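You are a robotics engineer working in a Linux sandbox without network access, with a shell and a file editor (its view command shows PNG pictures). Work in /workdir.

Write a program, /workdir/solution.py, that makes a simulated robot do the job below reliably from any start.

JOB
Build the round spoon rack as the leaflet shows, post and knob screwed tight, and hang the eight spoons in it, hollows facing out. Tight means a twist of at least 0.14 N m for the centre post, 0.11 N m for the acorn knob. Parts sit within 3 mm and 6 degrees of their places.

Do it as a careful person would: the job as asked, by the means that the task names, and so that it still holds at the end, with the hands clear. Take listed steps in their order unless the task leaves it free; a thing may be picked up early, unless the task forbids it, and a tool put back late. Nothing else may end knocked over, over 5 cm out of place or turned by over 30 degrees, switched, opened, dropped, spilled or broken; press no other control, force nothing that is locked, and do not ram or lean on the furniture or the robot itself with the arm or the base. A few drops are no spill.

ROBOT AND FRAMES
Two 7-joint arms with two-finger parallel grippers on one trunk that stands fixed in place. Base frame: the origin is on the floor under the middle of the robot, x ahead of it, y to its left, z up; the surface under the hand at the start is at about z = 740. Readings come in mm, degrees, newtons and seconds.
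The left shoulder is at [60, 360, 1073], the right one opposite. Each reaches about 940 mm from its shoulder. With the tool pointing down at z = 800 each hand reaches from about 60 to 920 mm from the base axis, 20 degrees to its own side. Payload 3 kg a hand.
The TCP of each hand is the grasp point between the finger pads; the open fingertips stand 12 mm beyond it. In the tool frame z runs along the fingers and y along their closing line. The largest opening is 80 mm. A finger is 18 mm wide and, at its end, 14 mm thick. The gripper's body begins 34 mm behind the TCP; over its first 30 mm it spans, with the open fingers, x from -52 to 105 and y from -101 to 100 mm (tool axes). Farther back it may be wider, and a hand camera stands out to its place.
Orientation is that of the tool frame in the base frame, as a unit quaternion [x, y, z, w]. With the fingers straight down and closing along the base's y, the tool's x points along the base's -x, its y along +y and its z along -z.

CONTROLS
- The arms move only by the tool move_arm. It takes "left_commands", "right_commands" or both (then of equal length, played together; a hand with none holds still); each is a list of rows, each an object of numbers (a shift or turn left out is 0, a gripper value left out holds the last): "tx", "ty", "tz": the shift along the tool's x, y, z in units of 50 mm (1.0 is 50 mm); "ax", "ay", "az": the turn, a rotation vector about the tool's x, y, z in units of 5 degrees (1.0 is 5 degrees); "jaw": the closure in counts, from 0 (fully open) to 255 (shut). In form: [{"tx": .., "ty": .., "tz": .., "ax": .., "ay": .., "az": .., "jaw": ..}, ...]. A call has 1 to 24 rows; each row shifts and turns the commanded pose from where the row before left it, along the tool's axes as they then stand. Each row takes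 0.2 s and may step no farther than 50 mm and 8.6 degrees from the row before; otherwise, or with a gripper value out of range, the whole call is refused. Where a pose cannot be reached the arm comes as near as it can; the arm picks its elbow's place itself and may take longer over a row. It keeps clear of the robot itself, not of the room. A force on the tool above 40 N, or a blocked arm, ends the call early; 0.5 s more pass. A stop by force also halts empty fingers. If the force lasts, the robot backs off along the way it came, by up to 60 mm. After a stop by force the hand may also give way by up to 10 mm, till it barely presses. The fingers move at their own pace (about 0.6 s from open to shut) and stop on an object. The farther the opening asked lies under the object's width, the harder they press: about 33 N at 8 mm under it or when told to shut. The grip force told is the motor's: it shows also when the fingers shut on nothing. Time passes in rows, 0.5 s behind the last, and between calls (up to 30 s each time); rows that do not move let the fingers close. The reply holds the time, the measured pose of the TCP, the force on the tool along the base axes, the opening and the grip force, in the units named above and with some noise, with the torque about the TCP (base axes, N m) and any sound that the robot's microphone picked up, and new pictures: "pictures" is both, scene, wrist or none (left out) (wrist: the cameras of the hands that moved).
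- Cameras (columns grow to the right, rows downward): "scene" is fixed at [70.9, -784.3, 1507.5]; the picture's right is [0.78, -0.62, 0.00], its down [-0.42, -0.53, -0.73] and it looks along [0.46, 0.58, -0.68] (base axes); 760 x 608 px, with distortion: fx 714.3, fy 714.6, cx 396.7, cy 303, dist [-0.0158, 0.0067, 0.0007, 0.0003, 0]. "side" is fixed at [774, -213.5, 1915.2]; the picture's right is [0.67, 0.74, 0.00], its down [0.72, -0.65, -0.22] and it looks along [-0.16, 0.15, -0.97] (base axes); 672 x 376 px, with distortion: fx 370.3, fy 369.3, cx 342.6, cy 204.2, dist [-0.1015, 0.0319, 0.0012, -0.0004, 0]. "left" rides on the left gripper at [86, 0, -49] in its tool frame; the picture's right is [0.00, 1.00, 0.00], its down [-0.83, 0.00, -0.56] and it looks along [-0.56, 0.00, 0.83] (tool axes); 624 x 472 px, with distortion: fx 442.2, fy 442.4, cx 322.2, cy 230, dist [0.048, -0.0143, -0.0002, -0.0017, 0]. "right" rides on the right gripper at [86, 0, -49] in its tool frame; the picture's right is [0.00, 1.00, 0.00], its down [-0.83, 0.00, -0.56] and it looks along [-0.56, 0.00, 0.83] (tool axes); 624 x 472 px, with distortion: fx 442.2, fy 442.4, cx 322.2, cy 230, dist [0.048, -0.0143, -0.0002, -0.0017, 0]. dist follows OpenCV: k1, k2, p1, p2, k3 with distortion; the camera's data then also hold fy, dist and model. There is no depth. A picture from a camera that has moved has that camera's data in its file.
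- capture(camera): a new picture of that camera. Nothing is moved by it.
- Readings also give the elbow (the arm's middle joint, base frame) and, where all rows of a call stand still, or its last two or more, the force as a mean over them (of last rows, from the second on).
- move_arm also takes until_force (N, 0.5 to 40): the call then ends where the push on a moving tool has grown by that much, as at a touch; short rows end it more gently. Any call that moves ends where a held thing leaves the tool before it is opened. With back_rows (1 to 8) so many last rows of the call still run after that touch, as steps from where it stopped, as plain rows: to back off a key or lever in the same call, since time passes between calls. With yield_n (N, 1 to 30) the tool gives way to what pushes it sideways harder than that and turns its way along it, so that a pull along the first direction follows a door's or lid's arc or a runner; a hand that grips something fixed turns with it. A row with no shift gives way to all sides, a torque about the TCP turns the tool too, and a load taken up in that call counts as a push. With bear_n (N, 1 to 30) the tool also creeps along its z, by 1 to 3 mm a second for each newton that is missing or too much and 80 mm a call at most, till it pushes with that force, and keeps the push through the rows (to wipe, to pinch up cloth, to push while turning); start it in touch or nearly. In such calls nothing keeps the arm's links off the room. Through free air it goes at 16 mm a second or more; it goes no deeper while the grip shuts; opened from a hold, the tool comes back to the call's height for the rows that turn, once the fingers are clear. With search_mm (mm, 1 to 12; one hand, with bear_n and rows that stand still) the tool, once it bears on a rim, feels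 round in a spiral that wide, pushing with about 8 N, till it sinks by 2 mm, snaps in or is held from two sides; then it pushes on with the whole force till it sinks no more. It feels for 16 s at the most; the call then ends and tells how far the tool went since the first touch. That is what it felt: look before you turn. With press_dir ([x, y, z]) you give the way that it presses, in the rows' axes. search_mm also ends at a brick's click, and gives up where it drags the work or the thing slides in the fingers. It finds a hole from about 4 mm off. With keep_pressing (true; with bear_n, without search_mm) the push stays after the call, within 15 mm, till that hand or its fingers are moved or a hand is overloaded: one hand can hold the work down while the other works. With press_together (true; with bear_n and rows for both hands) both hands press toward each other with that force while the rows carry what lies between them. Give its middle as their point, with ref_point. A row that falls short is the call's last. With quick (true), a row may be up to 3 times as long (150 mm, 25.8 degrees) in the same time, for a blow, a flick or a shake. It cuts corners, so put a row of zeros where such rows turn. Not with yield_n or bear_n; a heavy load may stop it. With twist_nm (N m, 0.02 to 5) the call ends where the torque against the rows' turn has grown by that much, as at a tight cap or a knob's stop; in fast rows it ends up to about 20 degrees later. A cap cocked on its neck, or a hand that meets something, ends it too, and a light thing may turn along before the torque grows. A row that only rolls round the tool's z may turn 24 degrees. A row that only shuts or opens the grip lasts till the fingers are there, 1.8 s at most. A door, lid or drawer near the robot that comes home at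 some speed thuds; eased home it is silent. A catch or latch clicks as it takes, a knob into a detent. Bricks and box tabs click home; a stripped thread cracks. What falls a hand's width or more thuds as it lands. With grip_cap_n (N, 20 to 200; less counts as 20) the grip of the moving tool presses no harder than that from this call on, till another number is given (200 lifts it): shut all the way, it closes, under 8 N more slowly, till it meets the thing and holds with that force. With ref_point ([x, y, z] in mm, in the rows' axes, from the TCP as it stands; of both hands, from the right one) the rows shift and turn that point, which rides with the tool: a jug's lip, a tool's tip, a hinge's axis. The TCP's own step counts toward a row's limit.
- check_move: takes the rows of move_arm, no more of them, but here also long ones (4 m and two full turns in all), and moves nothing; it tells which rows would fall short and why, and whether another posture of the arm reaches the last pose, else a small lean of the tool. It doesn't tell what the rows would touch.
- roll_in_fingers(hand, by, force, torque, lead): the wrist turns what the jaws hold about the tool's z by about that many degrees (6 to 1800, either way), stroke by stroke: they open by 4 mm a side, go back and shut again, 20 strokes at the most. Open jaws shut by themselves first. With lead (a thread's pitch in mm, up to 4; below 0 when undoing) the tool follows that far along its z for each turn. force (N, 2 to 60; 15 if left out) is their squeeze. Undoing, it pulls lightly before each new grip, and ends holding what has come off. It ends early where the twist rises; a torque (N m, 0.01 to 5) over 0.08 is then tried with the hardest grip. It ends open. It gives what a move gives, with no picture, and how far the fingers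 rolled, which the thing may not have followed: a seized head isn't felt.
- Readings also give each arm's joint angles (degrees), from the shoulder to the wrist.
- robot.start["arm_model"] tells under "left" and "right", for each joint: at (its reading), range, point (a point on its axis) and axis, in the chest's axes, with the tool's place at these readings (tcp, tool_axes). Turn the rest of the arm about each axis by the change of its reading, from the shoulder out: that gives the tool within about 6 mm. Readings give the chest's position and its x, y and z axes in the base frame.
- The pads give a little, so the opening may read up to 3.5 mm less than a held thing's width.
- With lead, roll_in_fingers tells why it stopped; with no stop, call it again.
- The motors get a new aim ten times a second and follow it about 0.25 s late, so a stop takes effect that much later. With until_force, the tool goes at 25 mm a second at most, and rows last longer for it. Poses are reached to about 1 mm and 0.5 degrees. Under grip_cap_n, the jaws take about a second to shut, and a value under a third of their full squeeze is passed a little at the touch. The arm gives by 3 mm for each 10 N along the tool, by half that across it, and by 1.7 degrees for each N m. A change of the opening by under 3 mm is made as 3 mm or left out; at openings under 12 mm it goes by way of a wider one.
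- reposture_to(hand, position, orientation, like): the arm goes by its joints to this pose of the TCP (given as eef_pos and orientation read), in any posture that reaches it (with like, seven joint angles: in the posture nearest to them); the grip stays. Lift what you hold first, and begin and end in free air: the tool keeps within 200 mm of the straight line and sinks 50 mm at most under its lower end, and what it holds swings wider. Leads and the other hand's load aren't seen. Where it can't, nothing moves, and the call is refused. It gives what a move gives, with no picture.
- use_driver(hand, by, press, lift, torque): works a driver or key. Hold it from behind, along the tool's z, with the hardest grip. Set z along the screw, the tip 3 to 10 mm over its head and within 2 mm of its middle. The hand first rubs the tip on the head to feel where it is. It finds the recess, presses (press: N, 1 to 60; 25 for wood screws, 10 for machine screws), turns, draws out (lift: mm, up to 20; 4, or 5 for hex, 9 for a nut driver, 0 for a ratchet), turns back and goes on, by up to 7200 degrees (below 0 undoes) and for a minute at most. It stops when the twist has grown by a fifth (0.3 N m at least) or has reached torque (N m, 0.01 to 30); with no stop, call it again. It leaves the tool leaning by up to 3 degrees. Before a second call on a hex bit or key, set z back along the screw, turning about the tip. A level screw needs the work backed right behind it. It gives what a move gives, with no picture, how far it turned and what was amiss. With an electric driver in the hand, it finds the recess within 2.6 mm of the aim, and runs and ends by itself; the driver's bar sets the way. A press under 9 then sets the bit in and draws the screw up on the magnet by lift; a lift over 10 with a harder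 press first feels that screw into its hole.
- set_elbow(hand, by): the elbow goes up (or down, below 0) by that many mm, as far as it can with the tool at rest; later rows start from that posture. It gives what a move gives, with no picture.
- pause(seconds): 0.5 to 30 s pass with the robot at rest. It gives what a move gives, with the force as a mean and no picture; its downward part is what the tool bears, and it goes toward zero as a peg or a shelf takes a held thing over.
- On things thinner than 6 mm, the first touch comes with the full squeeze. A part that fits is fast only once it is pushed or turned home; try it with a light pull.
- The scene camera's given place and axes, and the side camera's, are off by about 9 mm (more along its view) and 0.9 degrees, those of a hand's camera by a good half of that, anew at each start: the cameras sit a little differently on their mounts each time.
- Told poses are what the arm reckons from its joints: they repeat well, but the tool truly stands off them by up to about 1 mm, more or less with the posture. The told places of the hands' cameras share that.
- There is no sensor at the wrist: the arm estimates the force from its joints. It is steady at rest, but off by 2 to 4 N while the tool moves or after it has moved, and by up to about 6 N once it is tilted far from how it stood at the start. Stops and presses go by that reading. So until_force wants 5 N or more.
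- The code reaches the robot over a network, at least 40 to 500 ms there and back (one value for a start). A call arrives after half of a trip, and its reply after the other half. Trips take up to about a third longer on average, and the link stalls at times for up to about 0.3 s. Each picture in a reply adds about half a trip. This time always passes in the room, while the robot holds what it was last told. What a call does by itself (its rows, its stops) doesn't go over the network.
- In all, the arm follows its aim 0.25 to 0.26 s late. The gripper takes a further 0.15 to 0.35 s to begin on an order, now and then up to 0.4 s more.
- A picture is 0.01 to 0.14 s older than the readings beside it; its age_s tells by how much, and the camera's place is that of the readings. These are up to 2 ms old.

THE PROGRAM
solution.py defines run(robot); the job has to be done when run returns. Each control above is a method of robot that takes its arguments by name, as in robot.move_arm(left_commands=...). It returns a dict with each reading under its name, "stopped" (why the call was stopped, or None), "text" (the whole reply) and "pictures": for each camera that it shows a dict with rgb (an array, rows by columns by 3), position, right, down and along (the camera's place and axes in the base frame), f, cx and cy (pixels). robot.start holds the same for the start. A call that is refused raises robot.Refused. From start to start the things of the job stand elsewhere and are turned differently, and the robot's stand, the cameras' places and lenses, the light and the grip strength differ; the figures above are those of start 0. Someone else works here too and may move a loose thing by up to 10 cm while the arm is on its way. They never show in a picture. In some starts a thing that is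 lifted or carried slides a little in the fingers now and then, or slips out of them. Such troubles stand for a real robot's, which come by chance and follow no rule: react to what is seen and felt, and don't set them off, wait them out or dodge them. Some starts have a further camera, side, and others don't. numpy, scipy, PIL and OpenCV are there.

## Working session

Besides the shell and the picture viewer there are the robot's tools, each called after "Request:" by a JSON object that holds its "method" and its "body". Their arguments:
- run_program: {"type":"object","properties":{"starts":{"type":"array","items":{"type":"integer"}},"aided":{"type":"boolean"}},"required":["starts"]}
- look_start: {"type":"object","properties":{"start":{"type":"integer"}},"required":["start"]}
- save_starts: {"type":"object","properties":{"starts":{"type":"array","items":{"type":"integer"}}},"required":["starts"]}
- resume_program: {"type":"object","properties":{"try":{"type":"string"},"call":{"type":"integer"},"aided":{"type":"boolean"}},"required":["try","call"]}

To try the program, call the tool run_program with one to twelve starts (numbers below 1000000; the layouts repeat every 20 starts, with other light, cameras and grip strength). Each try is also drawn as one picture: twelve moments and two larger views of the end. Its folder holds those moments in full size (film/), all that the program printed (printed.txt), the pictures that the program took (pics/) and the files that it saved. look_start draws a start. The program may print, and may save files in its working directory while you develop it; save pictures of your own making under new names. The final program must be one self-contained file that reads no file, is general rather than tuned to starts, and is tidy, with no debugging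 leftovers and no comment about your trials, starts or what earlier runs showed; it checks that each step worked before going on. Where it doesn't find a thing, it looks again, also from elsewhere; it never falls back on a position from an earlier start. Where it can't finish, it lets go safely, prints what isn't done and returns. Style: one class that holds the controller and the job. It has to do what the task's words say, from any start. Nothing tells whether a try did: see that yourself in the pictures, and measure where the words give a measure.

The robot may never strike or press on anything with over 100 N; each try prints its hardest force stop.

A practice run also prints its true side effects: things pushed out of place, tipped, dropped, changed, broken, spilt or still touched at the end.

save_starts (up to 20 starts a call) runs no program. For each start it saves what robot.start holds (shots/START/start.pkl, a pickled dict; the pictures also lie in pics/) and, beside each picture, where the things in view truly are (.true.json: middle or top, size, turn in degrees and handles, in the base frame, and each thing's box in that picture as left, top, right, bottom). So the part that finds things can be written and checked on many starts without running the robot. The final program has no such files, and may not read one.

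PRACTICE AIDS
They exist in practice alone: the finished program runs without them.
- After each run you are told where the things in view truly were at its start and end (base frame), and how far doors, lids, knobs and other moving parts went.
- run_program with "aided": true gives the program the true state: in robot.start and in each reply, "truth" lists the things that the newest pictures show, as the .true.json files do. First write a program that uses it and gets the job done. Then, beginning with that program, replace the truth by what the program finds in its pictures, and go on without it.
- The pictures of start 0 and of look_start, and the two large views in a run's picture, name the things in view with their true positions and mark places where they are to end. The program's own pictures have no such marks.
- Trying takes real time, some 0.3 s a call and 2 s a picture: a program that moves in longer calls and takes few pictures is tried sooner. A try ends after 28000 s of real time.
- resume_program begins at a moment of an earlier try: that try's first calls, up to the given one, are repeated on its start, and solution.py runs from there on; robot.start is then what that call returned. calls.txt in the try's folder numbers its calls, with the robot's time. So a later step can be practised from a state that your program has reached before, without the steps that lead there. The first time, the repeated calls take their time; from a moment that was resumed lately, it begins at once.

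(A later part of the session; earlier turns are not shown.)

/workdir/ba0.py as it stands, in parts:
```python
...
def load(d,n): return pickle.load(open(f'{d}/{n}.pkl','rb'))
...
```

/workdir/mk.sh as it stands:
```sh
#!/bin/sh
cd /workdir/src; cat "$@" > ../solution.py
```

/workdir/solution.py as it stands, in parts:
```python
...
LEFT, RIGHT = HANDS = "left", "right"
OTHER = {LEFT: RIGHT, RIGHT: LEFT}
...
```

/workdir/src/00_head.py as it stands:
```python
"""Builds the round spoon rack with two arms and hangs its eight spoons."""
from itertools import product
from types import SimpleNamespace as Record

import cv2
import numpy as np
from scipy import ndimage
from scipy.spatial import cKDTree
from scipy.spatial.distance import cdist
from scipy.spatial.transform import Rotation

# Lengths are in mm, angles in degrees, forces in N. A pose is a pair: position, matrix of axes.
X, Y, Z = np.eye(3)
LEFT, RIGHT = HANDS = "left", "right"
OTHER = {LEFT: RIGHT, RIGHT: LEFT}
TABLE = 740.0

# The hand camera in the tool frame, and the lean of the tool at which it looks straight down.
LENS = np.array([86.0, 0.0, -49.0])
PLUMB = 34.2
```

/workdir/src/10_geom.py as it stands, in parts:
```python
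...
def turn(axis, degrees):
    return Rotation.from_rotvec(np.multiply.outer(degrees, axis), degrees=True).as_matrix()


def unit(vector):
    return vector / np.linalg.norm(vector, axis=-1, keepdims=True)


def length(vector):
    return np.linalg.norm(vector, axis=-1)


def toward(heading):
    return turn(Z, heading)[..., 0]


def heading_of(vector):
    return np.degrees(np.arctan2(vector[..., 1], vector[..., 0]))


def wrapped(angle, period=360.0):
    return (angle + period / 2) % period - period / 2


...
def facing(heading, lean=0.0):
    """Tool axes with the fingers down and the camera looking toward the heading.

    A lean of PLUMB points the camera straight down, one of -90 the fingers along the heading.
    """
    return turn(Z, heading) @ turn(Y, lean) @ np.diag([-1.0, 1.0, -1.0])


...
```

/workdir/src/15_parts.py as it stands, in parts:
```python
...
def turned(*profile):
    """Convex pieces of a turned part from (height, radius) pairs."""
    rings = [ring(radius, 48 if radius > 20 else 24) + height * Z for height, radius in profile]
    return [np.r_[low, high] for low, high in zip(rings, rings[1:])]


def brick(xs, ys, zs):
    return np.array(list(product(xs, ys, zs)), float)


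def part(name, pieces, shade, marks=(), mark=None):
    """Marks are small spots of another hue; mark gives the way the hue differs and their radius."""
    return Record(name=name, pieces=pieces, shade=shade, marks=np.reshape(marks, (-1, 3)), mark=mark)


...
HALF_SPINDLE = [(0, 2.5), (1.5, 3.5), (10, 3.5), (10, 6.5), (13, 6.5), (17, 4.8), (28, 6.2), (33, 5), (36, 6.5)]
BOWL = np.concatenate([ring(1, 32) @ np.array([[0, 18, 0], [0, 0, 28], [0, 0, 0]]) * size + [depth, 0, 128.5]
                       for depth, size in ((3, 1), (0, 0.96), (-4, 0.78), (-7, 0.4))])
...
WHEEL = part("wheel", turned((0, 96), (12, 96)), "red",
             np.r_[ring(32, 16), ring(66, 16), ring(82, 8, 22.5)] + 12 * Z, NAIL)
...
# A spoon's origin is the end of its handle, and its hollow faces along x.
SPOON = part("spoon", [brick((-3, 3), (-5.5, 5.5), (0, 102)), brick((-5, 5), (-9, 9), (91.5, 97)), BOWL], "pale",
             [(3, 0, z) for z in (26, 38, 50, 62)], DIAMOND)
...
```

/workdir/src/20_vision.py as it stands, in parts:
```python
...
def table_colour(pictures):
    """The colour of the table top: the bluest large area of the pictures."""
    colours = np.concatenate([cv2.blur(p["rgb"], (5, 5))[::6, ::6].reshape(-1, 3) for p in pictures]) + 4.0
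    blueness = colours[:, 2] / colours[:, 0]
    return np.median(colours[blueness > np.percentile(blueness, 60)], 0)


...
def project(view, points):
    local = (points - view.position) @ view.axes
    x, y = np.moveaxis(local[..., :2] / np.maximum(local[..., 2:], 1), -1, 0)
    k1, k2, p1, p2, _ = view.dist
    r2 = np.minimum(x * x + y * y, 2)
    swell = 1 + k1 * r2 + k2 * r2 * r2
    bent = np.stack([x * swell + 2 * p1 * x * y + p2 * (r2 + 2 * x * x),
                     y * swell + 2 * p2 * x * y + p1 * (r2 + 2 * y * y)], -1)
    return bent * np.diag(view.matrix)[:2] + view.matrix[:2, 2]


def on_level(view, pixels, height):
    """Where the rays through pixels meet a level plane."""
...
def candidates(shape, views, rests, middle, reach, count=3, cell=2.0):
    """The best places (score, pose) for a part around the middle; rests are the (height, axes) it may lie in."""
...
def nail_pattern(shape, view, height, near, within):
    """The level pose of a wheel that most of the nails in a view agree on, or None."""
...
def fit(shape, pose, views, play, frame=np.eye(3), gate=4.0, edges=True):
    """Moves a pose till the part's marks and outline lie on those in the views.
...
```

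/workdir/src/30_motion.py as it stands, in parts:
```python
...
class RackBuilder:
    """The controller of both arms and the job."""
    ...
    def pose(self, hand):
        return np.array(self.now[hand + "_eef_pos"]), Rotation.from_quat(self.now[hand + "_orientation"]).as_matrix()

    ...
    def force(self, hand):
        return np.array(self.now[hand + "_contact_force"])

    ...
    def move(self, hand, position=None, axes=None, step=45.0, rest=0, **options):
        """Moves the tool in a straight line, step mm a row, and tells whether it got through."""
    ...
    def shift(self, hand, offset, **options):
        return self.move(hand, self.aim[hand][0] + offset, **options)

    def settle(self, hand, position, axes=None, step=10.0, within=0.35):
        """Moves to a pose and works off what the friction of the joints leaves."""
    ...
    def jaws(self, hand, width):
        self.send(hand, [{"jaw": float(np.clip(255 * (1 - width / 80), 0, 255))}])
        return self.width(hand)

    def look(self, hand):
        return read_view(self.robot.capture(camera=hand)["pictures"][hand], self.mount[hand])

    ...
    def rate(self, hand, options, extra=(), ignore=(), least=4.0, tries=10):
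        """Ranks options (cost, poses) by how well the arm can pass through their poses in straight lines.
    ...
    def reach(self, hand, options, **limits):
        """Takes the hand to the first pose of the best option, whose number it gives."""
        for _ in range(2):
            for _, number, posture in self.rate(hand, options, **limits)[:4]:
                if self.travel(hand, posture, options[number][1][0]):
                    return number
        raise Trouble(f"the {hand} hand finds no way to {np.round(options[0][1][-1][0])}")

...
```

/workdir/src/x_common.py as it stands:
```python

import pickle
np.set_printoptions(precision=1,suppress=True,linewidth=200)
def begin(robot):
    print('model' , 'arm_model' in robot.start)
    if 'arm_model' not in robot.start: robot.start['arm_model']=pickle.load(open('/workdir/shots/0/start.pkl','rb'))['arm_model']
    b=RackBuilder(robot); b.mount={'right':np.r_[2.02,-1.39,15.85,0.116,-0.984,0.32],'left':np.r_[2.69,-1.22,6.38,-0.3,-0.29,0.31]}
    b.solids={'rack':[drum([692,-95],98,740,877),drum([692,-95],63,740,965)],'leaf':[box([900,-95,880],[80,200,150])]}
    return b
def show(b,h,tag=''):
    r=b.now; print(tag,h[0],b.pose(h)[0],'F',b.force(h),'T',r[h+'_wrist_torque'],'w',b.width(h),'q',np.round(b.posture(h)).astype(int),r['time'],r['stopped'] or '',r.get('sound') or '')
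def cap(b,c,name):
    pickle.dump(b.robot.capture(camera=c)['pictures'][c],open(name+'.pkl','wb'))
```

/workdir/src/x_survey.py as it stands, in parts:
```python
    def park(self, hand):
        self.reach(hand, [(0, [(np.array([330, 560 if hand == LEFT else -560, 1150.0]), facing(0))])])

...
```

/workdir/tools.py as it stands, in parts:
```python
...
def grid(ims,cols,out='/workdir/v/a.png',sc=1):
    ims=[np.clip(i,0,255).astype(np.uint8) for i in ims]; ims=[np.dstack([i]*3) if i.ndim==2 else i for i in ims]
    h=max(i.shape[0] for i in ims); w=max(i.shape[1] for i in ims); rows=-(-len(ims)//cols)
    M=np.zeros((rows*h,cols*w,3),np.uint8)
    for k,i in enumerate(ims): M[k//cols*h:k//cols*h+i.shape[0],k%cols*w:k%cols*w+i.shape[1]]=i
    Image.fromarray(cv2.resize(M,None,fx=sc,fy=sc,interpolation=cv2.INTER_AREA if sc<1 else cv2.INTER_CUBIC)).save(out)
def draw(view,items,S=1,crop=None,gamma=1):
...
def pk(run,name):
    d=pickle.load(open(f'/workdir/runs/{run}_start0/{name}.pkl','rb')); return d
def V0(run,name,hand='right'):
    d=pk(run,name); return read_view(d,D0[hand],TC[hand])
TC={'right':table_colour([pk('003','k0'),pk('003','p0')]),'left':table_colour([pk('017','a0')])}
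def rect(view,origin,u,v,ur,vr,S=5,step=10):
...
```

```bash
cd /workdir && python3 - <<'EOF'
import re
s=open('src/15_parts.py').read()
s=re.sub(r'POST = .*\n.*\n','''POST = part("post", turned((0, 14), (10, 14), (15, 10.8), (21, 13), (27, 10.8), (32, 14), (42, 14),
                           (42, 3.7), (69, 3.7), (72, 2.2)), "wood")
''',s)
open('src/15_parts.py','w').write(s)
s=open('src/30_motion.py').read()
s=s.replace('''["pictures"][hand], self.mount[hand])''','''["pictures"][hand], self.mount[hand], self.table[hand])''')
open('src/30_motion.py','w').write(s)
EOF
cat > /tmp/t.py <<'EOF'
exec(open('/workdir/tools.py').read())
ims=[]
def z(im,n=800): return cv2.resize(im,None,fx=n/max(im.shape[:2]),fy=n/max(im.shape[:2]),interpolation=cv2.INTER_AREA)
TC['left']=table_colour([pk('003','sp0')])
v=V0('003','sp1','left'); c=candidates(SPOON,[v],[(758,turn(Z,h)@turn(Y,90)@turn(Z,180)) for h in range(0,360,5)],[547,165],80,1)
f=fit(SPOON,c[0][1],[v,V0('003','sp0','left'),V0('003','sp2','left'),V0('003','sp3','left')],[5,5,3,3,3,5]); print(f); P=f.pose
ims.append(rect(v,P[0]+P[1][:,0]*3,P[1][:,1],P[1][:,2],(-25,25),(-5,162),5))
tool=(np.array([480.3,100,993.6]),facing(-120))
nom=(tool[0]+tool[1]@[0,0,133.5],tool[1]@np.diag([1,-1,-1.]))
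r,l=V0('020','a11'),V0('020','a12','left')
for vs in ([r],[l],[r,l]):
    f=fit(SPOON,nom,vs,[3,2,3,3,5,3],tool[1]); print((f.pose[0]-tool[0])@tool[1],f.pose[1][:,2]@tool[1],f.marks,f.outline)
ims+= [z(draw(r,[(SPOON,f.pose)],4,15)),z(draw(l,[(SPOON,f.pose)],4,15)),z(draw(V0('003','sp3','left'),[(SPOON,P)],4,15),480)]
grid([np.hstack([np.pad(i,((0,880-len(i)),(0,0),(0,0))) for i in ims])],1)
EOF
python3 /tmp/t.py
```

```text
namespace(pose=(array([469.36, 153.49, 757.43]), array([[-0.  ,  0.15,  0.99],
       [ 0.02, -0.99,  0.15],
       [ 1.  ,  0.03, -0.  ]])), marks=np.int64(16), outline=np.float64(0.8192306546549079))
[  0.33  -0.85 134.04] [-0.    0.01 -1.  ] 4 0.8761904761904762
[ -1.18  -0.81 132.25] [ 0.    0.01 -1.  ] 4 0.9047613351397709
[  0.9   -0.81 133.1 ] [ 0.    0.01 -1.  ] 8 0.8903175384743773
```

View /workdir/v/a.png

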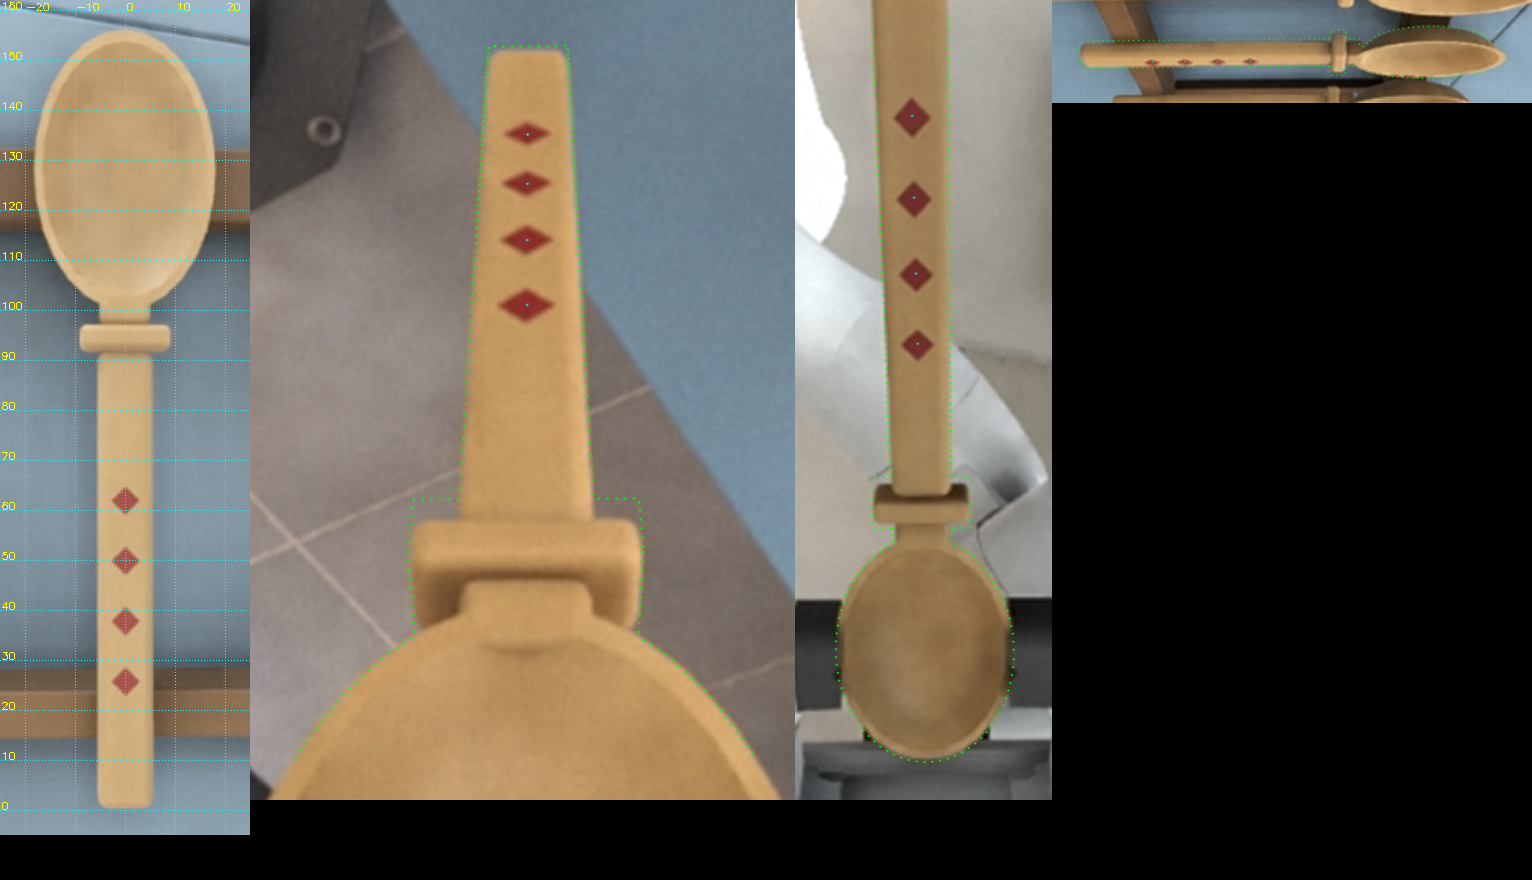

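```bash
cd /workdir && python3 - <<'EOF'
s=open('src/15_parts.py').read()
s=s.replace("brick((-3, 3), (-5.5, 5.5), (0, 102)), brick((-5, 5), (-9, 9), (91.5, 97))","brick((-2.7, 2.7), (-5.4, 5.4), (0.8, 102)), brick((-4.2, 4.2), (-8.8, 8.8), (92, 97))").replace("[0, 0, 28]","[0, 0, 27.5]")
open('src/15_parts.py','w').write(s)
s=open('src/x_common.py').read()
s=s.replace("    return b\n","    b.table={h:table_colour([pickle.load(open('/workdir/runs/003_start0/'+n+'.pkl','rb'))]) for h,n in (('right','k0'),('left','sp0'))}\n    return b\n")
open('src/x_common.py','w').write(s)
EOF
cat > src/x2.py <<'EOF'
def run(robot):
    b=begin(robot); L,R=HANDS
    b.park(L)
    W=(np.array([691,-95,865.]),turn(Z,-116))
    b.load[R]=[(0,0,z,15) for z in (30,60,90,120)]
    a=199; A=facing(a+180); slot=W[0]+82*toward(a)+12*Z
    b.reach(R,[(0,[(slot+Z*(134+25),A)])],ignore=['rack']); show(b,R)
    held=(np.array([0,0,133.5]),np.diag([1,-1,-1.]))
    for dx,dy in ((0,0),(1.5,0),(-1.5,0),(0,1.5),(0,-1.5),(2.5,0),(-2.5,0),(0,2.5),(0,-2.5),(3.5,0),(-3.5,0),(0,3.5),(2,2)):
        v=b.look(R); t=b.pose(R)
        p=nail_pattern(WHEEL,v,865,W[0],15); f=fit(WHEEL,p,[v],[3,3,0,0,0,3],edges=False)
        yaw=heading_of(f.pose[1][:,0]); aa=a+wrapped(yaw-a,45); slot=f.pose[0]+82*toward(aa)+12*Z
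        g=fit(SPOON,(t[0]+t[1]@held[0],t[1]@held[1]),[v],[3,2,3,3,5,3],t[1]); held=((g.pose[0]-t[0])@t[1],t[1].T@g.pose[1])
        A=facing(aa+180)@np.diag([1,-1,-1.])@held[1].T
        goal=slot+A@[dx,dy,0]-A@held[0]
        b.settle(R,goal+4*Z,A); f0=b.force(R)
        ok=b.move(R,goal-10*Z,step=4,until_force=8)
        print((dx,dy),'wheel',f.pose[0],round(aa,1),f.marks,'held',held[0],held[1][:,2]*57,g.marks,round(g.outline,2),'->',ok,b.pose(R)[0]-goal,b.force(R)-f0)
        if (dx,dy)==(0,0): cap(b,R,'in')
        b.move(R,goal+25*Z,step=10,rest=1)
    v=b.look(R); t=b.pose(R)
    g=fit(SPOON,(t[0]+t[1]@held[0],t[1]@held[1]),[v],[3,2,3,3,5,3],t[1]); held=((g.pose[0]-t[0])@t[1],t[1].T@g.pose[1])
    A=facing(aa+180)@np.diag([1,-1,-1.])@held[1].T; goal=slot-A@held[0]
    b.settle(R,goal+4*Z,A); ok=b.move(R,goal-10*Z,step=4,until_force=8); show(b,R,ok)
    ok=b.move(R,goal-84*Z,step=15,until_force=12); show(b,R,ok); print(b.pose(R)[0]-goal)
    ok=b.move(R,goal-96*Z,step=3,until_force=6); show(b,R,ok); print(b.pose(R)[0]-goal); cap(b,R,'seat'); cap(b,'scene','seat2')
    b.move(R,b.pose(R)[0]+1.0*Z); show(b,R); b.jaws(R,44); show(b,R); b.shift(R,60*Z,step=20); cap(b,R,'out'); cap(b,'scene','out2')
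EOF
./mk.sh 00_head.py 10_geom.py 15_parts.py 20_vision.py 30_motion.py x_common.py x2.py
```

```text
(no output)
```

Request:
{"method": "resume_program", "body": {"try": "020_start0", "call": 379}}

```text
start 0: the program crashed; ended at 582 s after 0 calls; force stops 0; side effects: rack spoon4 is still touched; picture: runs/021_start0/film.png
truly, at the start (base frame, mm): spoon rack foot middle [692.0, -95.0, 819.0], turned 74.0 degrees; large spoon wheel middle [703.0, -312.0, 753.0], turned -96.0 degrees; small crown wheel middle [563.0, -565.0, 751.0], turned 16.0 degrees; boxwood spindle middle [498.0, -210.0, 784.0], turned -99.0 degrees; boxwood spindle middle [491.0, -252.0, 784.0], turned -99.0 degrees; boxwood spindle middle [484.0, -293.0, 784.0], turned -99.0 degrees; boxwood spindle middle [478.0, -335.0, 784.0], turned -99.0 degrees; boxwood spindle middle [541.0, -218.0, 784.0], turned -99.0 degrees; boxwood spindle middle [535.0, -259.0, 784.0], turned -99.0 degrees; boxwood spindle middle [528.0, -300.0, 784.0], turned -99.0 degrees; boxwood spindle middle [521.0, -342.0, 784.0], turned -99.0 degrees; boxwood spoon middle [529.0, 280.0, 756.0], turned -81.0 degrees; boxwood spoon middle [538.0, 223.0, 756.0], turned -81.0 degrees; boxwood spoon middle [547.0, 165.0, 756.0], turned -81.0 degrees; boxwood spoon middle [555.0, 108.0, 756.0], turned -81.0 degrees; boxwood spoon middle [853.0, 296.0, 756.0], turned -127.0 degrees
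truly, at the end (base frame, mm): spoon rack foot middle [692.0, -95.0, 819.0], turned 55.0 degrees; large spoon wheel middle [691.0, -95.0, 878.0], turned -116.0 degrees; small crown wheel middle [691.0, -95.0, 944.0], turned 19.0 degrees; boxwood spindle middle [725.0, -132.0, 905.0], turned 42.0 degrees; boxwood spindle middle [741.0, -97.0, 905.0], turned 86.0 degrees; boxwood spindle middle [641.0, -91.0, 905.0], turned -94.0 degrees; boxwood spindle middle [654.0, -128.0, 905.0], turned -48.0 degrees; boxwood spindle middle [658.0, -57.0, 905.0], turned -137.0 degrees; boxwood spindle middle [689.0, -144.0, 905.0], turned -3.0 degrees; boxwood spoon middle [527.0, 287.0, 756.0], turned -82.0 degrees; boxwood spoon middle [536.0, 229.0, 756.0], turned -82.0 degrees; boxwood spoon middle [545.0, 172.0, 756.0], turned -82.0 degrees; boxwood spoon middle [479.0, 99.0, 939.0], turned 150.0 degrees; boxwood spoon middle [853.0, 296.0, 756.0], turned -127.0 degrees; boxwood spoon middle [818.0, 250.0, 756.0], turned -127.0 degrees; boxwood spoon middle [783.0, 204.0, 756.0], turned -127.0 degrees
model True
Traceback (most recent call last):
  File "solution.py", line 656, in run
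    b.park(L)
    ^^^^^^
AttributeError: 'RackBuilder' object has no attribute 'park'
```

```bash
cd /workdir && python3 - <<'EOF'
s=open('src/x_survey.py').read()
i=s.index('def run(')
open('src/x_common.py','r+').write(s[:i]+open('src/x_common.py').read())
EOF
head -20 src/x_common.py; ./mk.sh 00_head.py 10_geom.py 15_parts.py 20_vision.py 30_motion.py x_common.py x2.py
```

```text
    def park(self, hand):
        self.reach(hand, [(0, [(np.array([330, 560 if hand == LEFT else -560, 1150.0]), facing(0))])])

    def peer(self, hand, target, distance, headings=(0,), leans=(34, 24, 14, 4)):
        self.reach(hand, [(abs(lean - leans[0]) / 5 + abs(wrapped(heading - headings[0])) / 20, [viewpoint(np.array(target, float), distance, heading, lean)])
                          for heading in headings for lean in leans])
        return self.look(hand)


import pickle
np.set_printoptions(precision=1,suppress=True,linewidth=200)
def begin(robot):
    print('model' , 'arm_model' in robot.start)
    if 'arm_model' not in robot.start: robot.start['arm_model']=pickle.load(open('/workdir/shots/0/start.pkl','rb'))['arm_model']
    b=RackBuilder(robot); b.mount={'right':np.r_[2.02,-1.39,15.85,0.116,-0.984,0.32],'left':np.r_[2.69,-1.22,6.38,-0.3,-0.29,0.31]}
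    b.solids={'rack':[drum([692,-95],98,740,877),drum([692,-95],63,740,965)],'leaf':[box([900,-95,880],[80,200,150])]}
    b.table={h:table_colour([pickle.load(open('/workdir/runs/003_start0/'+n+'.pkl','rb'))]) for h,n in (('right','k0'),('left','sp0'))}
    return b
def show(b,h,tag=''):
```

Request:
{"method": "resume_program", "body": {"try": "020_start0", "call": 379}}

```text
start 0: the program ran to its end; ended at 698 s after 96 calls; force stops 0; side effects: none; picture: runs/022_start0/film.png
truly, at the start (base frame, mm): spoon rack foot middle [692.0, -95.0, 819.0], turned 74.0 degrees; large spoon wheel middle [703.0, -312.0, 753.0], turned -96.0 degrees; small crown wheel middle [563.0, -565.0, 751.0], turned 16.0 degrees; boxwood spindle middle [498.0, -210.0, 784.0], turned -99.0 degrees; boxwood spindle middle [491.0, -252.0, 784.0], turned -99.0 degrees; boxwood spindle middle [484.0, -293.0, 784.0], turned -99.0 degrees; boxwood spindle middle [478.0, -335.0, 784.0], turned -99.0 degrees; boxwood spindle middle [541.0, -218.0, 784.0], turned -99.0 degrees; boxwood spindle middle [535.0, -259.0, 784.0], turned -99.0 degrees; boxwood spindle middle [528.0, -300.0, 784.0], turned -99.0 degrees; boxwood spindle middle [521.0, -342.0, 784.0], turned -99.0 degrees; boxwood spoon middle [529.0, 280.0, 756.0], turned -81.0 degrees; boxwood spoon middle [538.0, 223.0, 756.0], turned -81.0 degrees; boxwood spoon middle [547.0, 165.0, 756.0], turned -81.0 degrees; boxwood spoon middle [555.0, 108.0, 756.0], turned -81.0 degrees; boxwood spoon middle [853.0, 296.0, 756.0], turned -127.0 degrees
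truly, at the end (base frame, mm): spoon rack foot middle [692.0, -95.0, 819.0], turned 55.0 degrees; large spoon wheel middle [691.0, -95.0, 878.0], turned -113.0 degrees; small crown wheel middle [691.0, -95.0, 944.0], turned 21.0 degrees; boxwood spindle middle [726.0, -131.0, 905.0], turned 44.0 degrees; boxwood spindle middle [693.0, -45.0, 905.0], turned -160.0 degrees; boxwood spindle middle [642.0, -94.0, 905.0], turned -92.0 degrees; boxwood spindle middle [656.0, -130.0, 905.0], turned -46.0 degrees; boxwood spindle middle [657.0, -59.0, 905.0], turned -135.0 degrees; boxwood spindle middle [691.0, -145.0, 905.0], turned -1.0 degrees; boxwood spoon middle [527.0, 287.0, 756.0], turned -82.0 degrees; boxwood spoon middle [536.0, 229.0, 756.0], turned -82.0 degrees; boxwood spoon middle [545.0, 172.0, 756.0], turned -82.0 degrees; boxwood spoon middle [617.0, -125.0, 863.0], turned -69.0 degrees; boxwood spoon middle [853.0, 296.0, 756.0], turned -127.0 degrees; boxwood spoon middle [818.0, 250.0, 756.0], turned -127.0 degrees; boxwood spoon middle [783.0, 204.0, 756.0], turned -127.0 degrees
.86 -> True [ 0.3 -0.7 -9.9] [ 1.2 -1.6  1.9]
(1.5, 0) wheel [691.5 -94.5 865. ] 198.9 13 held [  2.1  -0.2 132. ] [  0.2   0.2 -57. ] 4 0.88 -> True [-0.  -1.  -9.7] [ 0.5 -3.1  1.9]
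(-1.5, 0) wheel [691.4 -94.3 865. ] 199.2 13 held [  0.9  -0.2 131.7] [  0.8   0.3 -57. ] 4 0.86 -> True [ -0.2  -0.3 -10.7] [-0.9  0.7  0.5]
(0, 1.5) wheel [691.4 -94.  865. ] 199.6 12 held [  2.7  -0.1 131.6] [ -0.1   0.2 -57. ] 4 0.85 -> True [  1.1  -1.4 -10.3] [-1.4 -0.1  3.7]
(0, -1.5) wheel [691.4 -94.4 865. ] 198.9 13 held [  3.3  -0.5 131.8] [ -0.3   0.3 -57. ] 4 0.87 -> True [  1.   -0.8 -10.4] [-1.5  0.4  0.7]
(2.5, 0) wheel [691.2 -94.  865. ] 200.7 13 held [  4.1  -0.3 131.5] [ -0.7   0.3 -57. ] 4 0.84 -> True [  0.7  -1.4 -11. ] [-1.1 -1.3  3.1]
(-2.5, 0) wheel [691.6 -94.1 865. ] 201.1 13 held [  2.3  -0.3 131.5] [  0.1   0.3 -57. ] 4 0.85 -> False [ 1.2 -0.6  1. ] [0.4 0.6 2.4]
(0, 2.5) wheel [691.4 -94.3 865. ] 201.0 14 held [  2.5  -0.4 131.9] [ -0.1   0.3 -57. ] 4 0.88 -> False [-0.3  0.4  0.2] [ 0.9  0.8 -1.1]
(0, -2.5) wheel [691.7 -94.4 865. ] 201.0 13 held [  3.3  -0.5 131.6] [ -0.4   0.3 -57. ] 4 0.84 -> False [0.2 0.2 0.5] [-1.2 -0.8  1.5]
(3.5, 0) wheel [691.6 -94.2 865. ] 201.0 13 held [  4.5  -0.5 131.8] [ -0.9   0.3 -57. ] 4 0.85 -> False [-0.1 -0.1  0.2] [ 0.  -0.3  0.4]
(-3.5, 0) wheel [691.6 -94.2 865. ] 201.0 13 held [  5.4  -0.4 131.6] [ -1.3   0.3 -57. ] 4 0.86 -> False [0.4 0.3 0.5] [ 1.8 -0.5  2.1]
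(0, 3.5) wheel [691.7 -94.2 865. ] 201.0 13 held [  6.2  -0.6 131.6] [ -1.6   0.3 -57. ] 4 0.87 -> False [0.6 0.6 0.7] [-2.6 -0.2  0.3]
(2, 2) wheel [691.6 -94.5 865. ] 200.9 13 held [  6.9  -0.3 131.8] [ -2.    0.3 -57. ] 4 0.84 -> True [ -0.5  -0.7 -10.3] [0.9 4.  1.8]
True r [ 616.6 -123.8  997.7] F [-2.   1.4  2.2] T [0.02, -0.21, 0.02] w 34.1 q [  2  14  23 112  -7  54   7] 688.3  
True r [ 617.1 -124.3  924. ] F [-2.6  2.8  1.5] T [-0.18, -0.33, -0.03] w 34.1 q [  3  21  21 115 -10  45   9] 691.9  
[ -0.2  -1.1 -85. ]
False r [ 617.3 -124.4  917.3] F [-1.7  3.3  2.6] T [-0.19, -0.17, 0.12] w 34.1 q [  3  22  20 115 -11  44   9] 693.5 stopped in row 4 (right hand): the force on the tool changed by as much as was asked; the commanded pose now lies on the row's line, as far along as the tool got 
[  0.   -1.2 -91.7]
 r [ 617.  -124.1  918.2] F [-1.3  3.4  0.1] T [-0.18, -0.11, 0.08] w 34.1 q [  3  22  21 115 -11  44   9] 694.8  
 r [ 617.  -124.1  918.3] F [-1.2  3.1  0.6] T [-0.15, -0.09, 0.07] w 44.2 q [  3  22  21 115 -11  44   9] 696.1
```

```bash
cd /workdir && ls old; for r in 007 008 009; do echo "=== $r"; awk '/^def run/,0' runs/${r}_start0/solution.py | cut -c1-260; cut -c1-210 runs/${r}_start0/printed.txt | tail -32; done
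```

```text
e1.py
e10.py
e2.py
e3.py
e4.py
e5.py
e6.py
e7.py
e8.py
e9.py
kin.py
lib0.py
r2.py
=== 007
def run(robot):
    d=Dev(robot); L,R='left','right'
    d.call(R,'move_arm',right_commands=[{}]*4,bear_n=6)
    for i in range(3):
        d.call(R,'move_arm',right_commands=[{'az':2.0}]*5,bear_n=6)
    d.cap(R,'c0')
    d.call(R,'roll_in_fingers',hand=R,by=360,lead=2,force=15)
    d.cap(R,'c1')
    d.call(R,'roll_in_fingers',hand=R,by=1800,lead=2,force=15,torque=0.2)
    d.cap(R,'c2')
    d.call(R,'pause',seconds=0.5)
move_arm r [691.8 -94.4 945.1] e [ 0.  -0.1  0. ] 0.1 F [-1.9, -0.1, 5.0] T [0.06, 0.03, 0.18] w 25.8 32.7 q [ 17  31   8  94  -5  55 -74] t 98.7
move_arm r [691.4 -94.6 944.9] e [-0.4 -0.2 -0.2] 49.9 F [-3.0, 2.4, 5.3] T [-0.17, -0.18, 0.32] w 25.8 32.9 q [ 23  31   0  94   0  55 -27] t 100.3
move_arm r [691.7 -93.5 944.8] e [ 0.3  1.1 -0.1] 49.8 F [-1.7, 3.5, 4.0] T [-0.03, -0.14, -0.03] w 25.8 33.0 q [30 32 -8 93  5 56 20] t 102.0
move_arm r [692.1 -93.7 944.4] e [ 0.4 -0.2 -0.4] 49.9 F [-2.4, 5.0, 4.9] T [-0.13, -0.15, 0.08] w 25.8 33.2 q [ 36  32 -16  93  10  56  67] t 103.6
roll_in_fingers r [692.4 -94.2 942.4] e [ 0.3 -0.5 -2. ] 0.7 F [-1.5, 3.0, 1.4] T [-0.13, -0.13, 0.19] w 41.0 0.0 q [ 31  32 -10  93   7  56  69] t 131.3 fingers rolled: 360.0 strokes: 3
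roll_in_fingers r [691.4 -94.9 935.8] e [-1.  -0.7 -6.6] 50.4 F [-1.3, 2.3, -0.4] T [-0.02, -0.21, 0.02] w 41.1 0.1 q [ 34  32 -14  94   9  55 118] t 194.2 fingers rolled: 950.0 strokes: 6
pause r [691.4 -94.9 935.8] e [0. 0. 0.] 0.0 F [-1.4, 2.5, 0.0] T [-0.03, -0.21, 0.01] w 41.1 0.1 q [ 34  32 -14  94   9  55 118] t 195.6
=== 008
def run(robot):
    d=Dev(robot); L,R='left','right'
    d.call(R,'roll_in_fingers',hand=R,by=850,lead=2,force=15)
    print(d.st['text'].split('chest axes')[1], [k for k in d.st if not k.startswith(('left_','right_'))])
    d.go(R,None,rz(120)@d.aim[R][1]); d.jaw(R,0)
    d.call(R,'move_arm',right_commands=[{}]*4,bear_n=20,keep_pressing=True)
    R0=d.pose(R)[1]
    for i in range(34):
        r=d.st=robot.move_arm(right_commands=[{'az':1.0 if i<10 else 0.6},{},{}],bear_n=20,keep_pressing=True)
        a=Rot.from_matrix(R0.T@d.pose(R)[1]).as_rotvec(degrees=True)[2]
        print(i,round(a,1),r['right_eef_pos'][2],r['right_contact_force'],r['right_wrist_torque'][2],r['right_width'],r['stopped'] or '',r.get('sound',''),[l for l in r['text'].split('\n') if 'sound' in l or 'hear' in l] or '')
    d.cap(R,'c2')
2 15.1 937.4 [-7.7, -1.5, 20.4] 0.04 25.8   
3 20.0 937.2 [-6.2, -2.0, 20.3] 0.17 25.8   
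4 24.9 936.9 [-8.6, -3.0, 18.8] 0.19 25.8   
5 29.9 936.7 [-6.9, -0.1, 19.9] 0.14 25.8   
6 35.1 936.6 [-5.7, 0.7, 20.0] 0.28 25.8   
7 40.0 936.5 [-7.2, -2.3, 20.3] 0.09 25.8   
8 44.8 936.4 [-6.3, 0.2, 22.1] 0.25 25.8   
9 50.1 936.3 [-8.3, -2.3, 18.2] 0.0 25.8   
10 53.1 936.1 [-5.1, -0.9, 19.1] 0.12 25.8   
11 55.9 936.1 [-6.0, -0.4, 21.6] 0.13 25.8   
12 59.0 936.0 [-4.8, -1.7, 20.3] 0.16 25.8   
13 62.1 936.0 [-5.4, 0.5, 18.9] 0.04 25.8   
14 64.8 935.9 [-6.6, 1.7, 20.0] 0.17 25.8   
15 68.0 935.8 [-3.8, 1.0, 19.6] 0.17 25.8   
16 70.8 935.8 [-6.6, -1.3, 20.3] 0.11 25.8   
17 74.0 935.8 [-6.2, -0.8, 18.9] 0.17 25.8   
18 77.0 935.9 [-4.6, 0.0, 19.5] 0.14 25.8   
19 79.8 935.9 [-6.5, -0.5, 21.0] 0.13 25.8   
20 82.8 935.8 [-5.8, -1.7, 20.2] 0.22 25.8   
21 85.8 935.7 [-5.0, -0.5, 20.5] 0.4 25.8   
22 88.6 935.5 [-6.0, 0.7, 19.7] 0.4 25.8   
23 91.5 934.9 [-6.4, 1.0, 19.6] 0.34 25.8   
24 94.8 934.3 [-6.3, 0.2, 16.9] 0.25 25.8   
25 97.8 933.9 [-7.0, -1.0, 20.0] 0.37 25.8   
26 100.7 933.9 [-5.3, 0.3, 21.4] 0.3 25.8   
27 103.9 933.7 [-7.9, -0.4, 20.5] 0.35 25.8   
28 106.7 933.7 [-8.2, 1.6, 20.3] 0.44 25.8   
29 109.6 933.6 [-3.5, 0.1, 19.9] 0.28 25.8   
30 112.9 933.4 [-2.7, 1.2, 18.6] 0.15 25.4   
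31 115.7 933.1 [-2.1, 1.3, 21.3] 0.4 25.4   
32 118.5 933.1 [0.9, -0.5, 20.1] 0.48 25.3   
33 121.0 933.2 [1.7, -2.6, 19.5] 0.66 25.4   
=== 009
def run(robot):
    d=Dev(robot); L,R='left','right'
    d.jaw(R,42)
    P=np.array([692,-95,937.]); R0=rz(110)@DOWN
    for F in (0,1,5,10,14,0):
        d.aim[R]=d.pose(R); d.go(R,P,R0,tag=None); d.go(R,P,rz(-8)@R0,tag=None)
        d.cap(R,f'f{F}a')
        if F: d.st=robot.move_arm(right_commands=[{'jaw':255}])
        kw=dict(bear_n=F,keep_pressing=True) if F else {}
        d.st=robot.move_arm(right_commands=[{}]*3,**kw); z0=d.pose(R)[0][2]
        T=[];Fz=[]
        for i in range(16):
            r=d.st=robot.move_arm(right_commands=[{'az':0.4}],**kw)
            T.append(r['right_wrist_torque'][2]); Fz.append(r['right_contact_force'][2])
        print(F,T,'mean',np.mean(T[3:]).round(3),np.std(T[3:]).round(3),'Fz',np.mean(Fz).round(1),'dz',round(d.pose(R)[0][2]-z0,1),[l for l in r['text'].split('\n') if 'sound' in l])
        d.st=robot.move_arm(right_commands=[{'jaw':120}])
jaw r [691.8 -94.5 929.3] e [-0.5 -0.2 -6.3] 0.1 F [0.8, 2.5, 0.9] T [-0.27, 0.1, 0.27] w 41.8 0.0 q [17 32  8 94 -7 54 -6] t 228.0 stops so far: 1, the hardest at 56 N stopped in row 1 (right hand): the force 
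0 [0.2, 0.13, 0.21, 0.06, -0.05, 0.01, 0.1, 0.09, 0.05, 0.1, 0.08, -0.02, 0.02, 0.03, 0.11, 0.21] mean 0.061 0.064 Fz 0.3 dz 0.4 []
1 [0.26, 0.09, 0.19, 0.35, 0.28, 0.38, 0.44, 0.29, 0.31, 0.16, 0.13, 0.12, 0.2, -0.04, 0.12, 0.27] mean 0.232 0.126 Fz 1.4 dz -0.3 []
5 [0.08, 0.15, 0.31, 0.21, 0.41, 0.24, 0.13, 0.2, 0.28, 0.15, 0.24, 0.2, 0.12, 0.33, 0.29, 0.16] mean 0.228 0.08 Fz 4.8 dz -0.4 []
10 [0.52, 0.67, 0.53, 0.51, 0.43, 0.34, 0.37, 0.25, 0.47, 0.21, 0.47, 0.23, 0.26, 0.35, 0.24, 0.35] mean 0.345 0.098 Fz 9.5 dz -2.0 []
14 [0.26, 0.43, 0.25, 0.28, 0.29, 0.37, 0.24, 0.29, 0.37, 0.45, 0.6, 0.66, 0.56, 0.43, 0.68, 0.52] mean 0.442 0.145 Fz 13.6 dz -3.4 []
0 [0.01, 0.0, -0.03, -0.16, 0.09, 0.15, -0.05, 0.19, 0.1, -0.01, 0.07, -0.15, -0.04, 0.08, 0.04, 0.05] mean 0.028 0.102 Fz 0.8 dz -0.1 []
```

```bash
cd /workdir && cat > /tmp/t.py <<'EOF'
exec(open('/workdir/tools.py').read())
from scipy.optimize import least_squares
v=V0('002','leaf'); print(v.position,v.axes[:,2])
ims=[cv2.resize(v.picture['rgb'],None,fx=1.5,fy=1.5)]
v2=V0('003','f0'); ims.append(cv2.resize(v2.picture['rgb'],None,fx=1.5,fy=1.5))
grid(ims,2)
EOF
python3 /tmp/t.py
```

```text
[ 590.57 -207.53 1070.76] [ 0.82  0.07 -0.56]
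```

View /workdir/v/a.png

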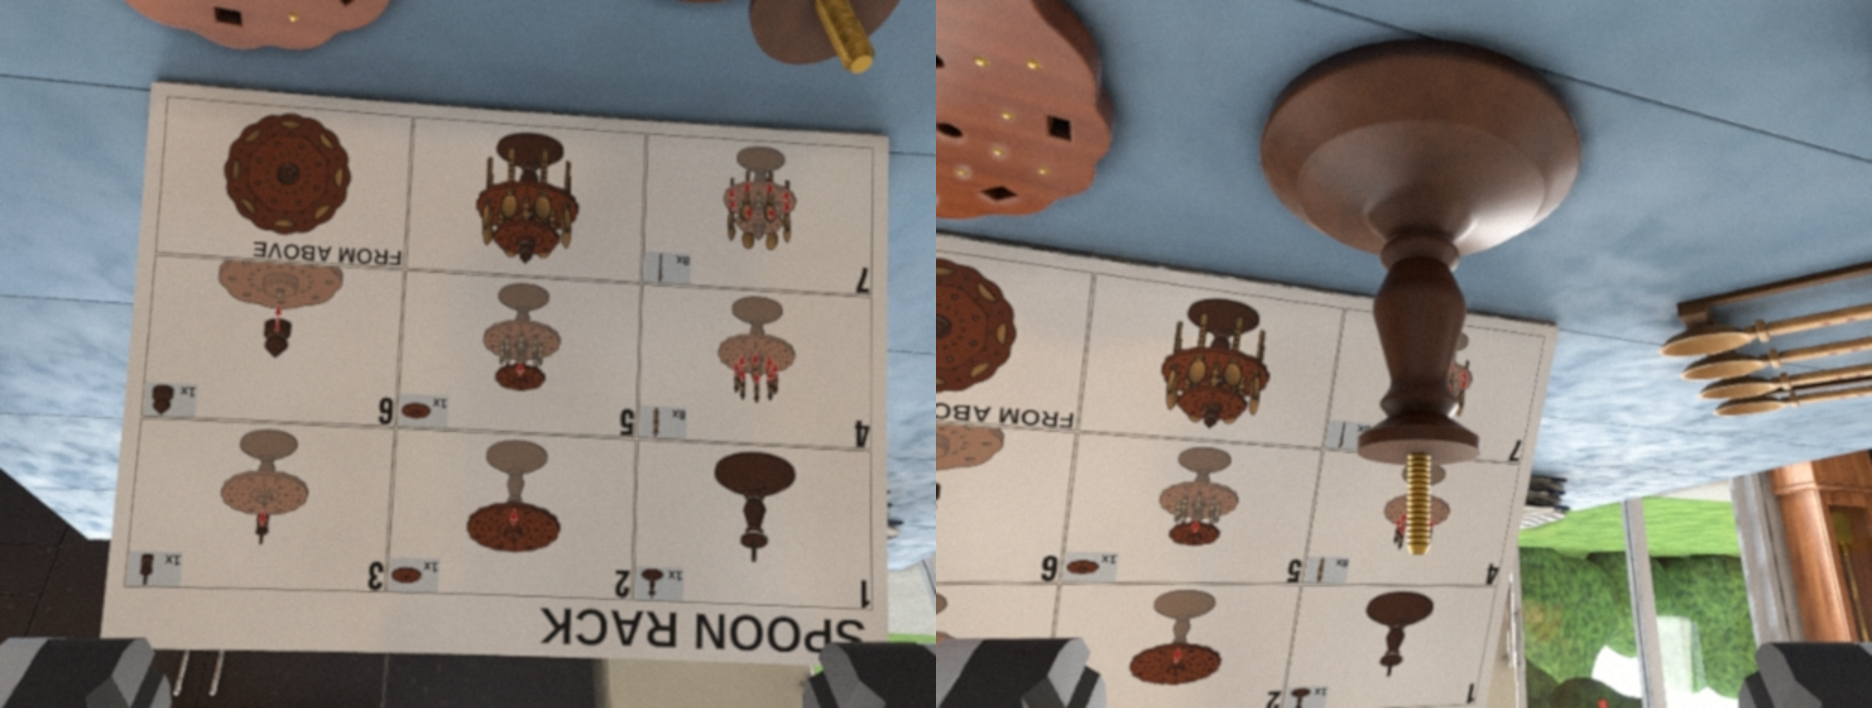

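```bash
cd /workdir && cat > /tmp/t.py <<'EOF'
exec(open('/workdir/tools.py').read())
v=V0('002','leaf')
a,b=on_level(v,np.array([[152,82],[888,135]])/1.5,740); print(a,b,length(a-b),heading_of(b-a))
u=unit(b-a); n=np.cross(u,Z)
for h in range(980,1030,5):
    p=on_level(v,np.array([[100,648]])/1.5,h)[0]; print(h,(p-a)@u,(p-a)@n)
print((np.array([692,-95,740])-a)@n)
EOF
python3 /tmp/t.py
```

```text
[ 833.84 -373.12  740.  ] [831.18  53.44 740.  ] 426.57399406401237 90.35714447152858
980 -61.483878757650196 292.9166907185076
985 -48.89076854079329 263.4354325199467
990 -36.297658323936496 233.95417432138578
995 -23.704548107079646 204.4729161228249
1000 -11.111437890222797 174.991657924264
1005 1.481672326634053 145.5103997257031
1010 14.074782543490903 116.02914152714219
1015 26.667892760347694 86.5478833285814
1020 39.261002977204605 57.066625130020505
1025 51.8541131940614 27.585366931459607
-140.09954816203756
```

```bash
cd /workdir && cat > /tmp/t.py <<'EOF'
exec(open('/workdir/tools.py').read()); exec(open('/workdir/src/30_motion.py').read())
for s in range(20):
    st=pickle.load(open(f'shots/{s}/start.pkl','rb')); b=RackBuilder(Record(start=st))
    th=[t for c in ('scene','side','left','right') if os.path.exists(f'shots/{s}/pics/000_{c}.true.json') for t in json.load(open(f'shots/{s}/pics/000_{c}.true.json'))['things']]
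    F=[t for t in th if 'foot' in t['name']][0]; c=np.r_[F['centre'][:2],0]
    out=''
    for hand in (RIGHT,LEFT):
      for top in (1025,1090):
        o=[(0,[(c+82*toward(a)+z*Z,facing(a+180)) for z in (top,1000,918)]) for a in np.arange(0,360,22.5)]
        r={n:cost for cost,n,_ in b.rate(hand,o,ignore=[OTHER[hand]],tries=16)}
        out+=' '+''.join('.' if n not in r else str(min(9,int(r[n]/2))) for n in range(16))
    print(s,c[:2],F['foot_top_z'][0],out)
EOF
python3 /tmp/t.py
```

```text
0 [692. -95.] 740.0  1124..0000000001 1125..0000000001 ...10000011..... ...11000011.....
1 [470. -24.] 740.0  0012270000000000 00023.0000000000 0000000000272210 0000000011173200
2 [483. -96.] 740.0  0002340000000000 00023.0000000000 0000000005.82110 0000000001.82210
3 [ 657. -112.] 740.0  1123..0000000000 1123.20000000000 ..10000000...... ...0000000......
4 [597. -12.] 740.0  01126.3000000000 00126.0000000000 00000000007.6221 10000000005.6211
5 [580. -60.] 740.0  01125.0000000000 00125.0000000000 1000000000..5211 1000000000..6211
6 [ 554. -174.] 740.0  0123600000000000 0023610000000000 110000000....... .10000000.......
7 [554.  40.] 740.0  00124..000000000 00124..000000000 00000000000.4221 00000000000.4321
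8 [622. -39.] 740.0  01227.0000000000 01228.0000000000 1100000000..8221 1100000000...311
9 [ 565. -206.] 740.0  0133500000000000 0023710000000000 .11000002....... ..1000001.......
10 [616. -17.] 740.0  11227.2000000000 11237.0000000000 10000000009.7221 10000000008.8211
11 [676. -11.] 740.0  1114..1000000000 ......0000000001 10000000001..5.. .1000000000.....
12 [620.  41.] 740.0  01128..000000000 0112..6000000000 00000000000.7221 10000000000.8221
13 [591.   3.] 740.0  00125.4000000000 00125.0000000000 00000000002.5211 00000000000.6211
14 [622. -95.] 740.0  01228.0000000000 0123830000000000 1000000000...... .100000000......
15 [ 595. -178.] 740.0  0123800000000000 0123800000000000 ..0000000....... ..1000000.......
16 [ 559. -119.] 740.0  0123510000000000 0023510000000000 0000000009..5110 0000000005..52.1
17 [488. -76.] 740.0  0013340000000000 00023.0000000000 0000000001.82210 0000000000.83210
18 [619.  73.] 740.0  1112...000000000 .......000000001 10000000000.8321 10000000000.8321
19 [666. -71.] 740.0  0123..0000000000 1123..0000000000 .110000000...... ..100000007.....
```

```bash
cd /workdir && cat > /tmp/t.py <<'EOF'
exec(open('/workdir/tools.py').read()); exec(open('/workdir/src/30_motion.py').read())
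A=np.arange(60,150,5); print(A)
for s in range(20):
    st=pickle.load(open(f'shots/{s}/start.pkl','rb')); b=RackBuilder(Record(start=st))
    th=[t for c in ('scene','side','left','right') if os.path.exists(f'shots/{s}/pics/000_{c}.true.json') for t in json.load(open(f'shots/{s}/pics/000_{c}.true.json'))['things']]
    F=[t for t in th if 'foot' in t['name']][0]; c=np.r_[F['centre'][:2],0]
    out=''
    if s==0: print(b.arm[RIGHT].low,b.arm[RIGHT].high)
    for lean in (0,-15,15):
        o=[(0,[(c+82*toward(a)+z*Z,facing(a+180,lean)) for z in (1025,970,918)]) for a in A]
        r={n:(cost,q) for cost,n,q in b.rate(RIGHT,o,ignore=[LEFT],tries=40)}
        out+=' '+''.join('.' if n not in r else str(min(9,int(r[n][0]/2))) for n in range(len(A)))
        if s in(0,7) and lean==0:
            for n in sorted(r): print(A[n],r[n][1].astype(int))
    print(s,c[:2],out)
EOF
python3 /tmp/t.py
```

```text
[ 60  65  70  75  80  85  90  95 100 105 110 115 120 125 130 135 140 145]
[-164.  -99. -164.    6. -164.  -33. -209.] [164.  99. 164. 174. 164. 179. 119.]
60 [  -8   65   76   59  -62   91 -191]
65 [ -10   67   79   61  -65   92 -195]
70 [ -11   68   82   63  -67   93 -198]
75 [ -12   69   85   65  -69   94 -201]
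115 [ 58  31 -36  87  19  67  83]
120 [ 51  27 -26  89  13  65  81]
125 [ 44  24 -17  92   8  64  79]
130 [34 22 -6 94  2 63 77]
135 [27 21  1 96  0 62 74]
140 [25 20  4 98 -1 61 70]
145 [24 19  4 99 -1 61 65]
0 [692. -95.]  3457.......3110000 ..............1000 23468...4111000000
1 [470. -24.]  122222233568420000 222222233457...644 222222234210000000
2 [483. -96.]  22222334.653100000 222233334579...272 223333331000000000
3 [ 657. -112.]  234568....92100000 34467........90000 233569..1110000000
4 [597. -12.]  22223457......6100 2223456..........2 12223468...9000000
5 [580. -60.]  22223457.....00000 22223456......5000 22223458.200000000
6 [ 554. -174.]  333345642110000000 333334579865311000 333332100000000000
60 [  -2   54   70   76  -50   82 -174]
65 [  -3   57   74   77  -54   84 -177]
70 [  -4   60   77   77  -58   85 -180]
75 [  -5   62   81   78  -61   87 -184]
80 [  -5   64   84   79  -63   89 -187]
85 [  -6   66   86   81  -65   90 -190]
90 [  -7   67   88   82  -67   91 -194]
95 [  -7   69   90   83  -69   92 -198]
100 [  -8   70   92   85  -71   93 -201]
145 [ 47  14  -1 106   0  59  81]
7 [554.  40.]  222223457........4 222233567......... 122223457.....3000
8 [622. -39.]  2223457......90000 223456.........510 2223458...70000000
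9 [ 565. -206.]  333345432100000000 333345689654210000 333321100000000000
10 [616. -17.]  2223457.......5000 233456...........1 2223457....2100000
11 [676. -11.]  33568........92000 ................20 22357.....81100000
12 [620.  41.]  2223467.........30 .................. 1222357......30000
13 [591.   3.]  22223457.......100 22234568.......... 12223457....300000
14 [622. -95.]  2233468....4200000 2234568.......0000 2233469.2100000000
15 [ 595. -178.]  3334568.1100000000 2333467....2110000 333451100000000000
16 [ 559. -119.]  333334579411000000 233334568...421100 333334510000000000
17 [488. -76.]  223333345653100000 222333334579....11 222233331000000000
18 [619.  73.]  223456...........7 .................. 1222457.......5000
19 [666. -71.]  23356.......200000 .567..........9100 223469...210000000
```

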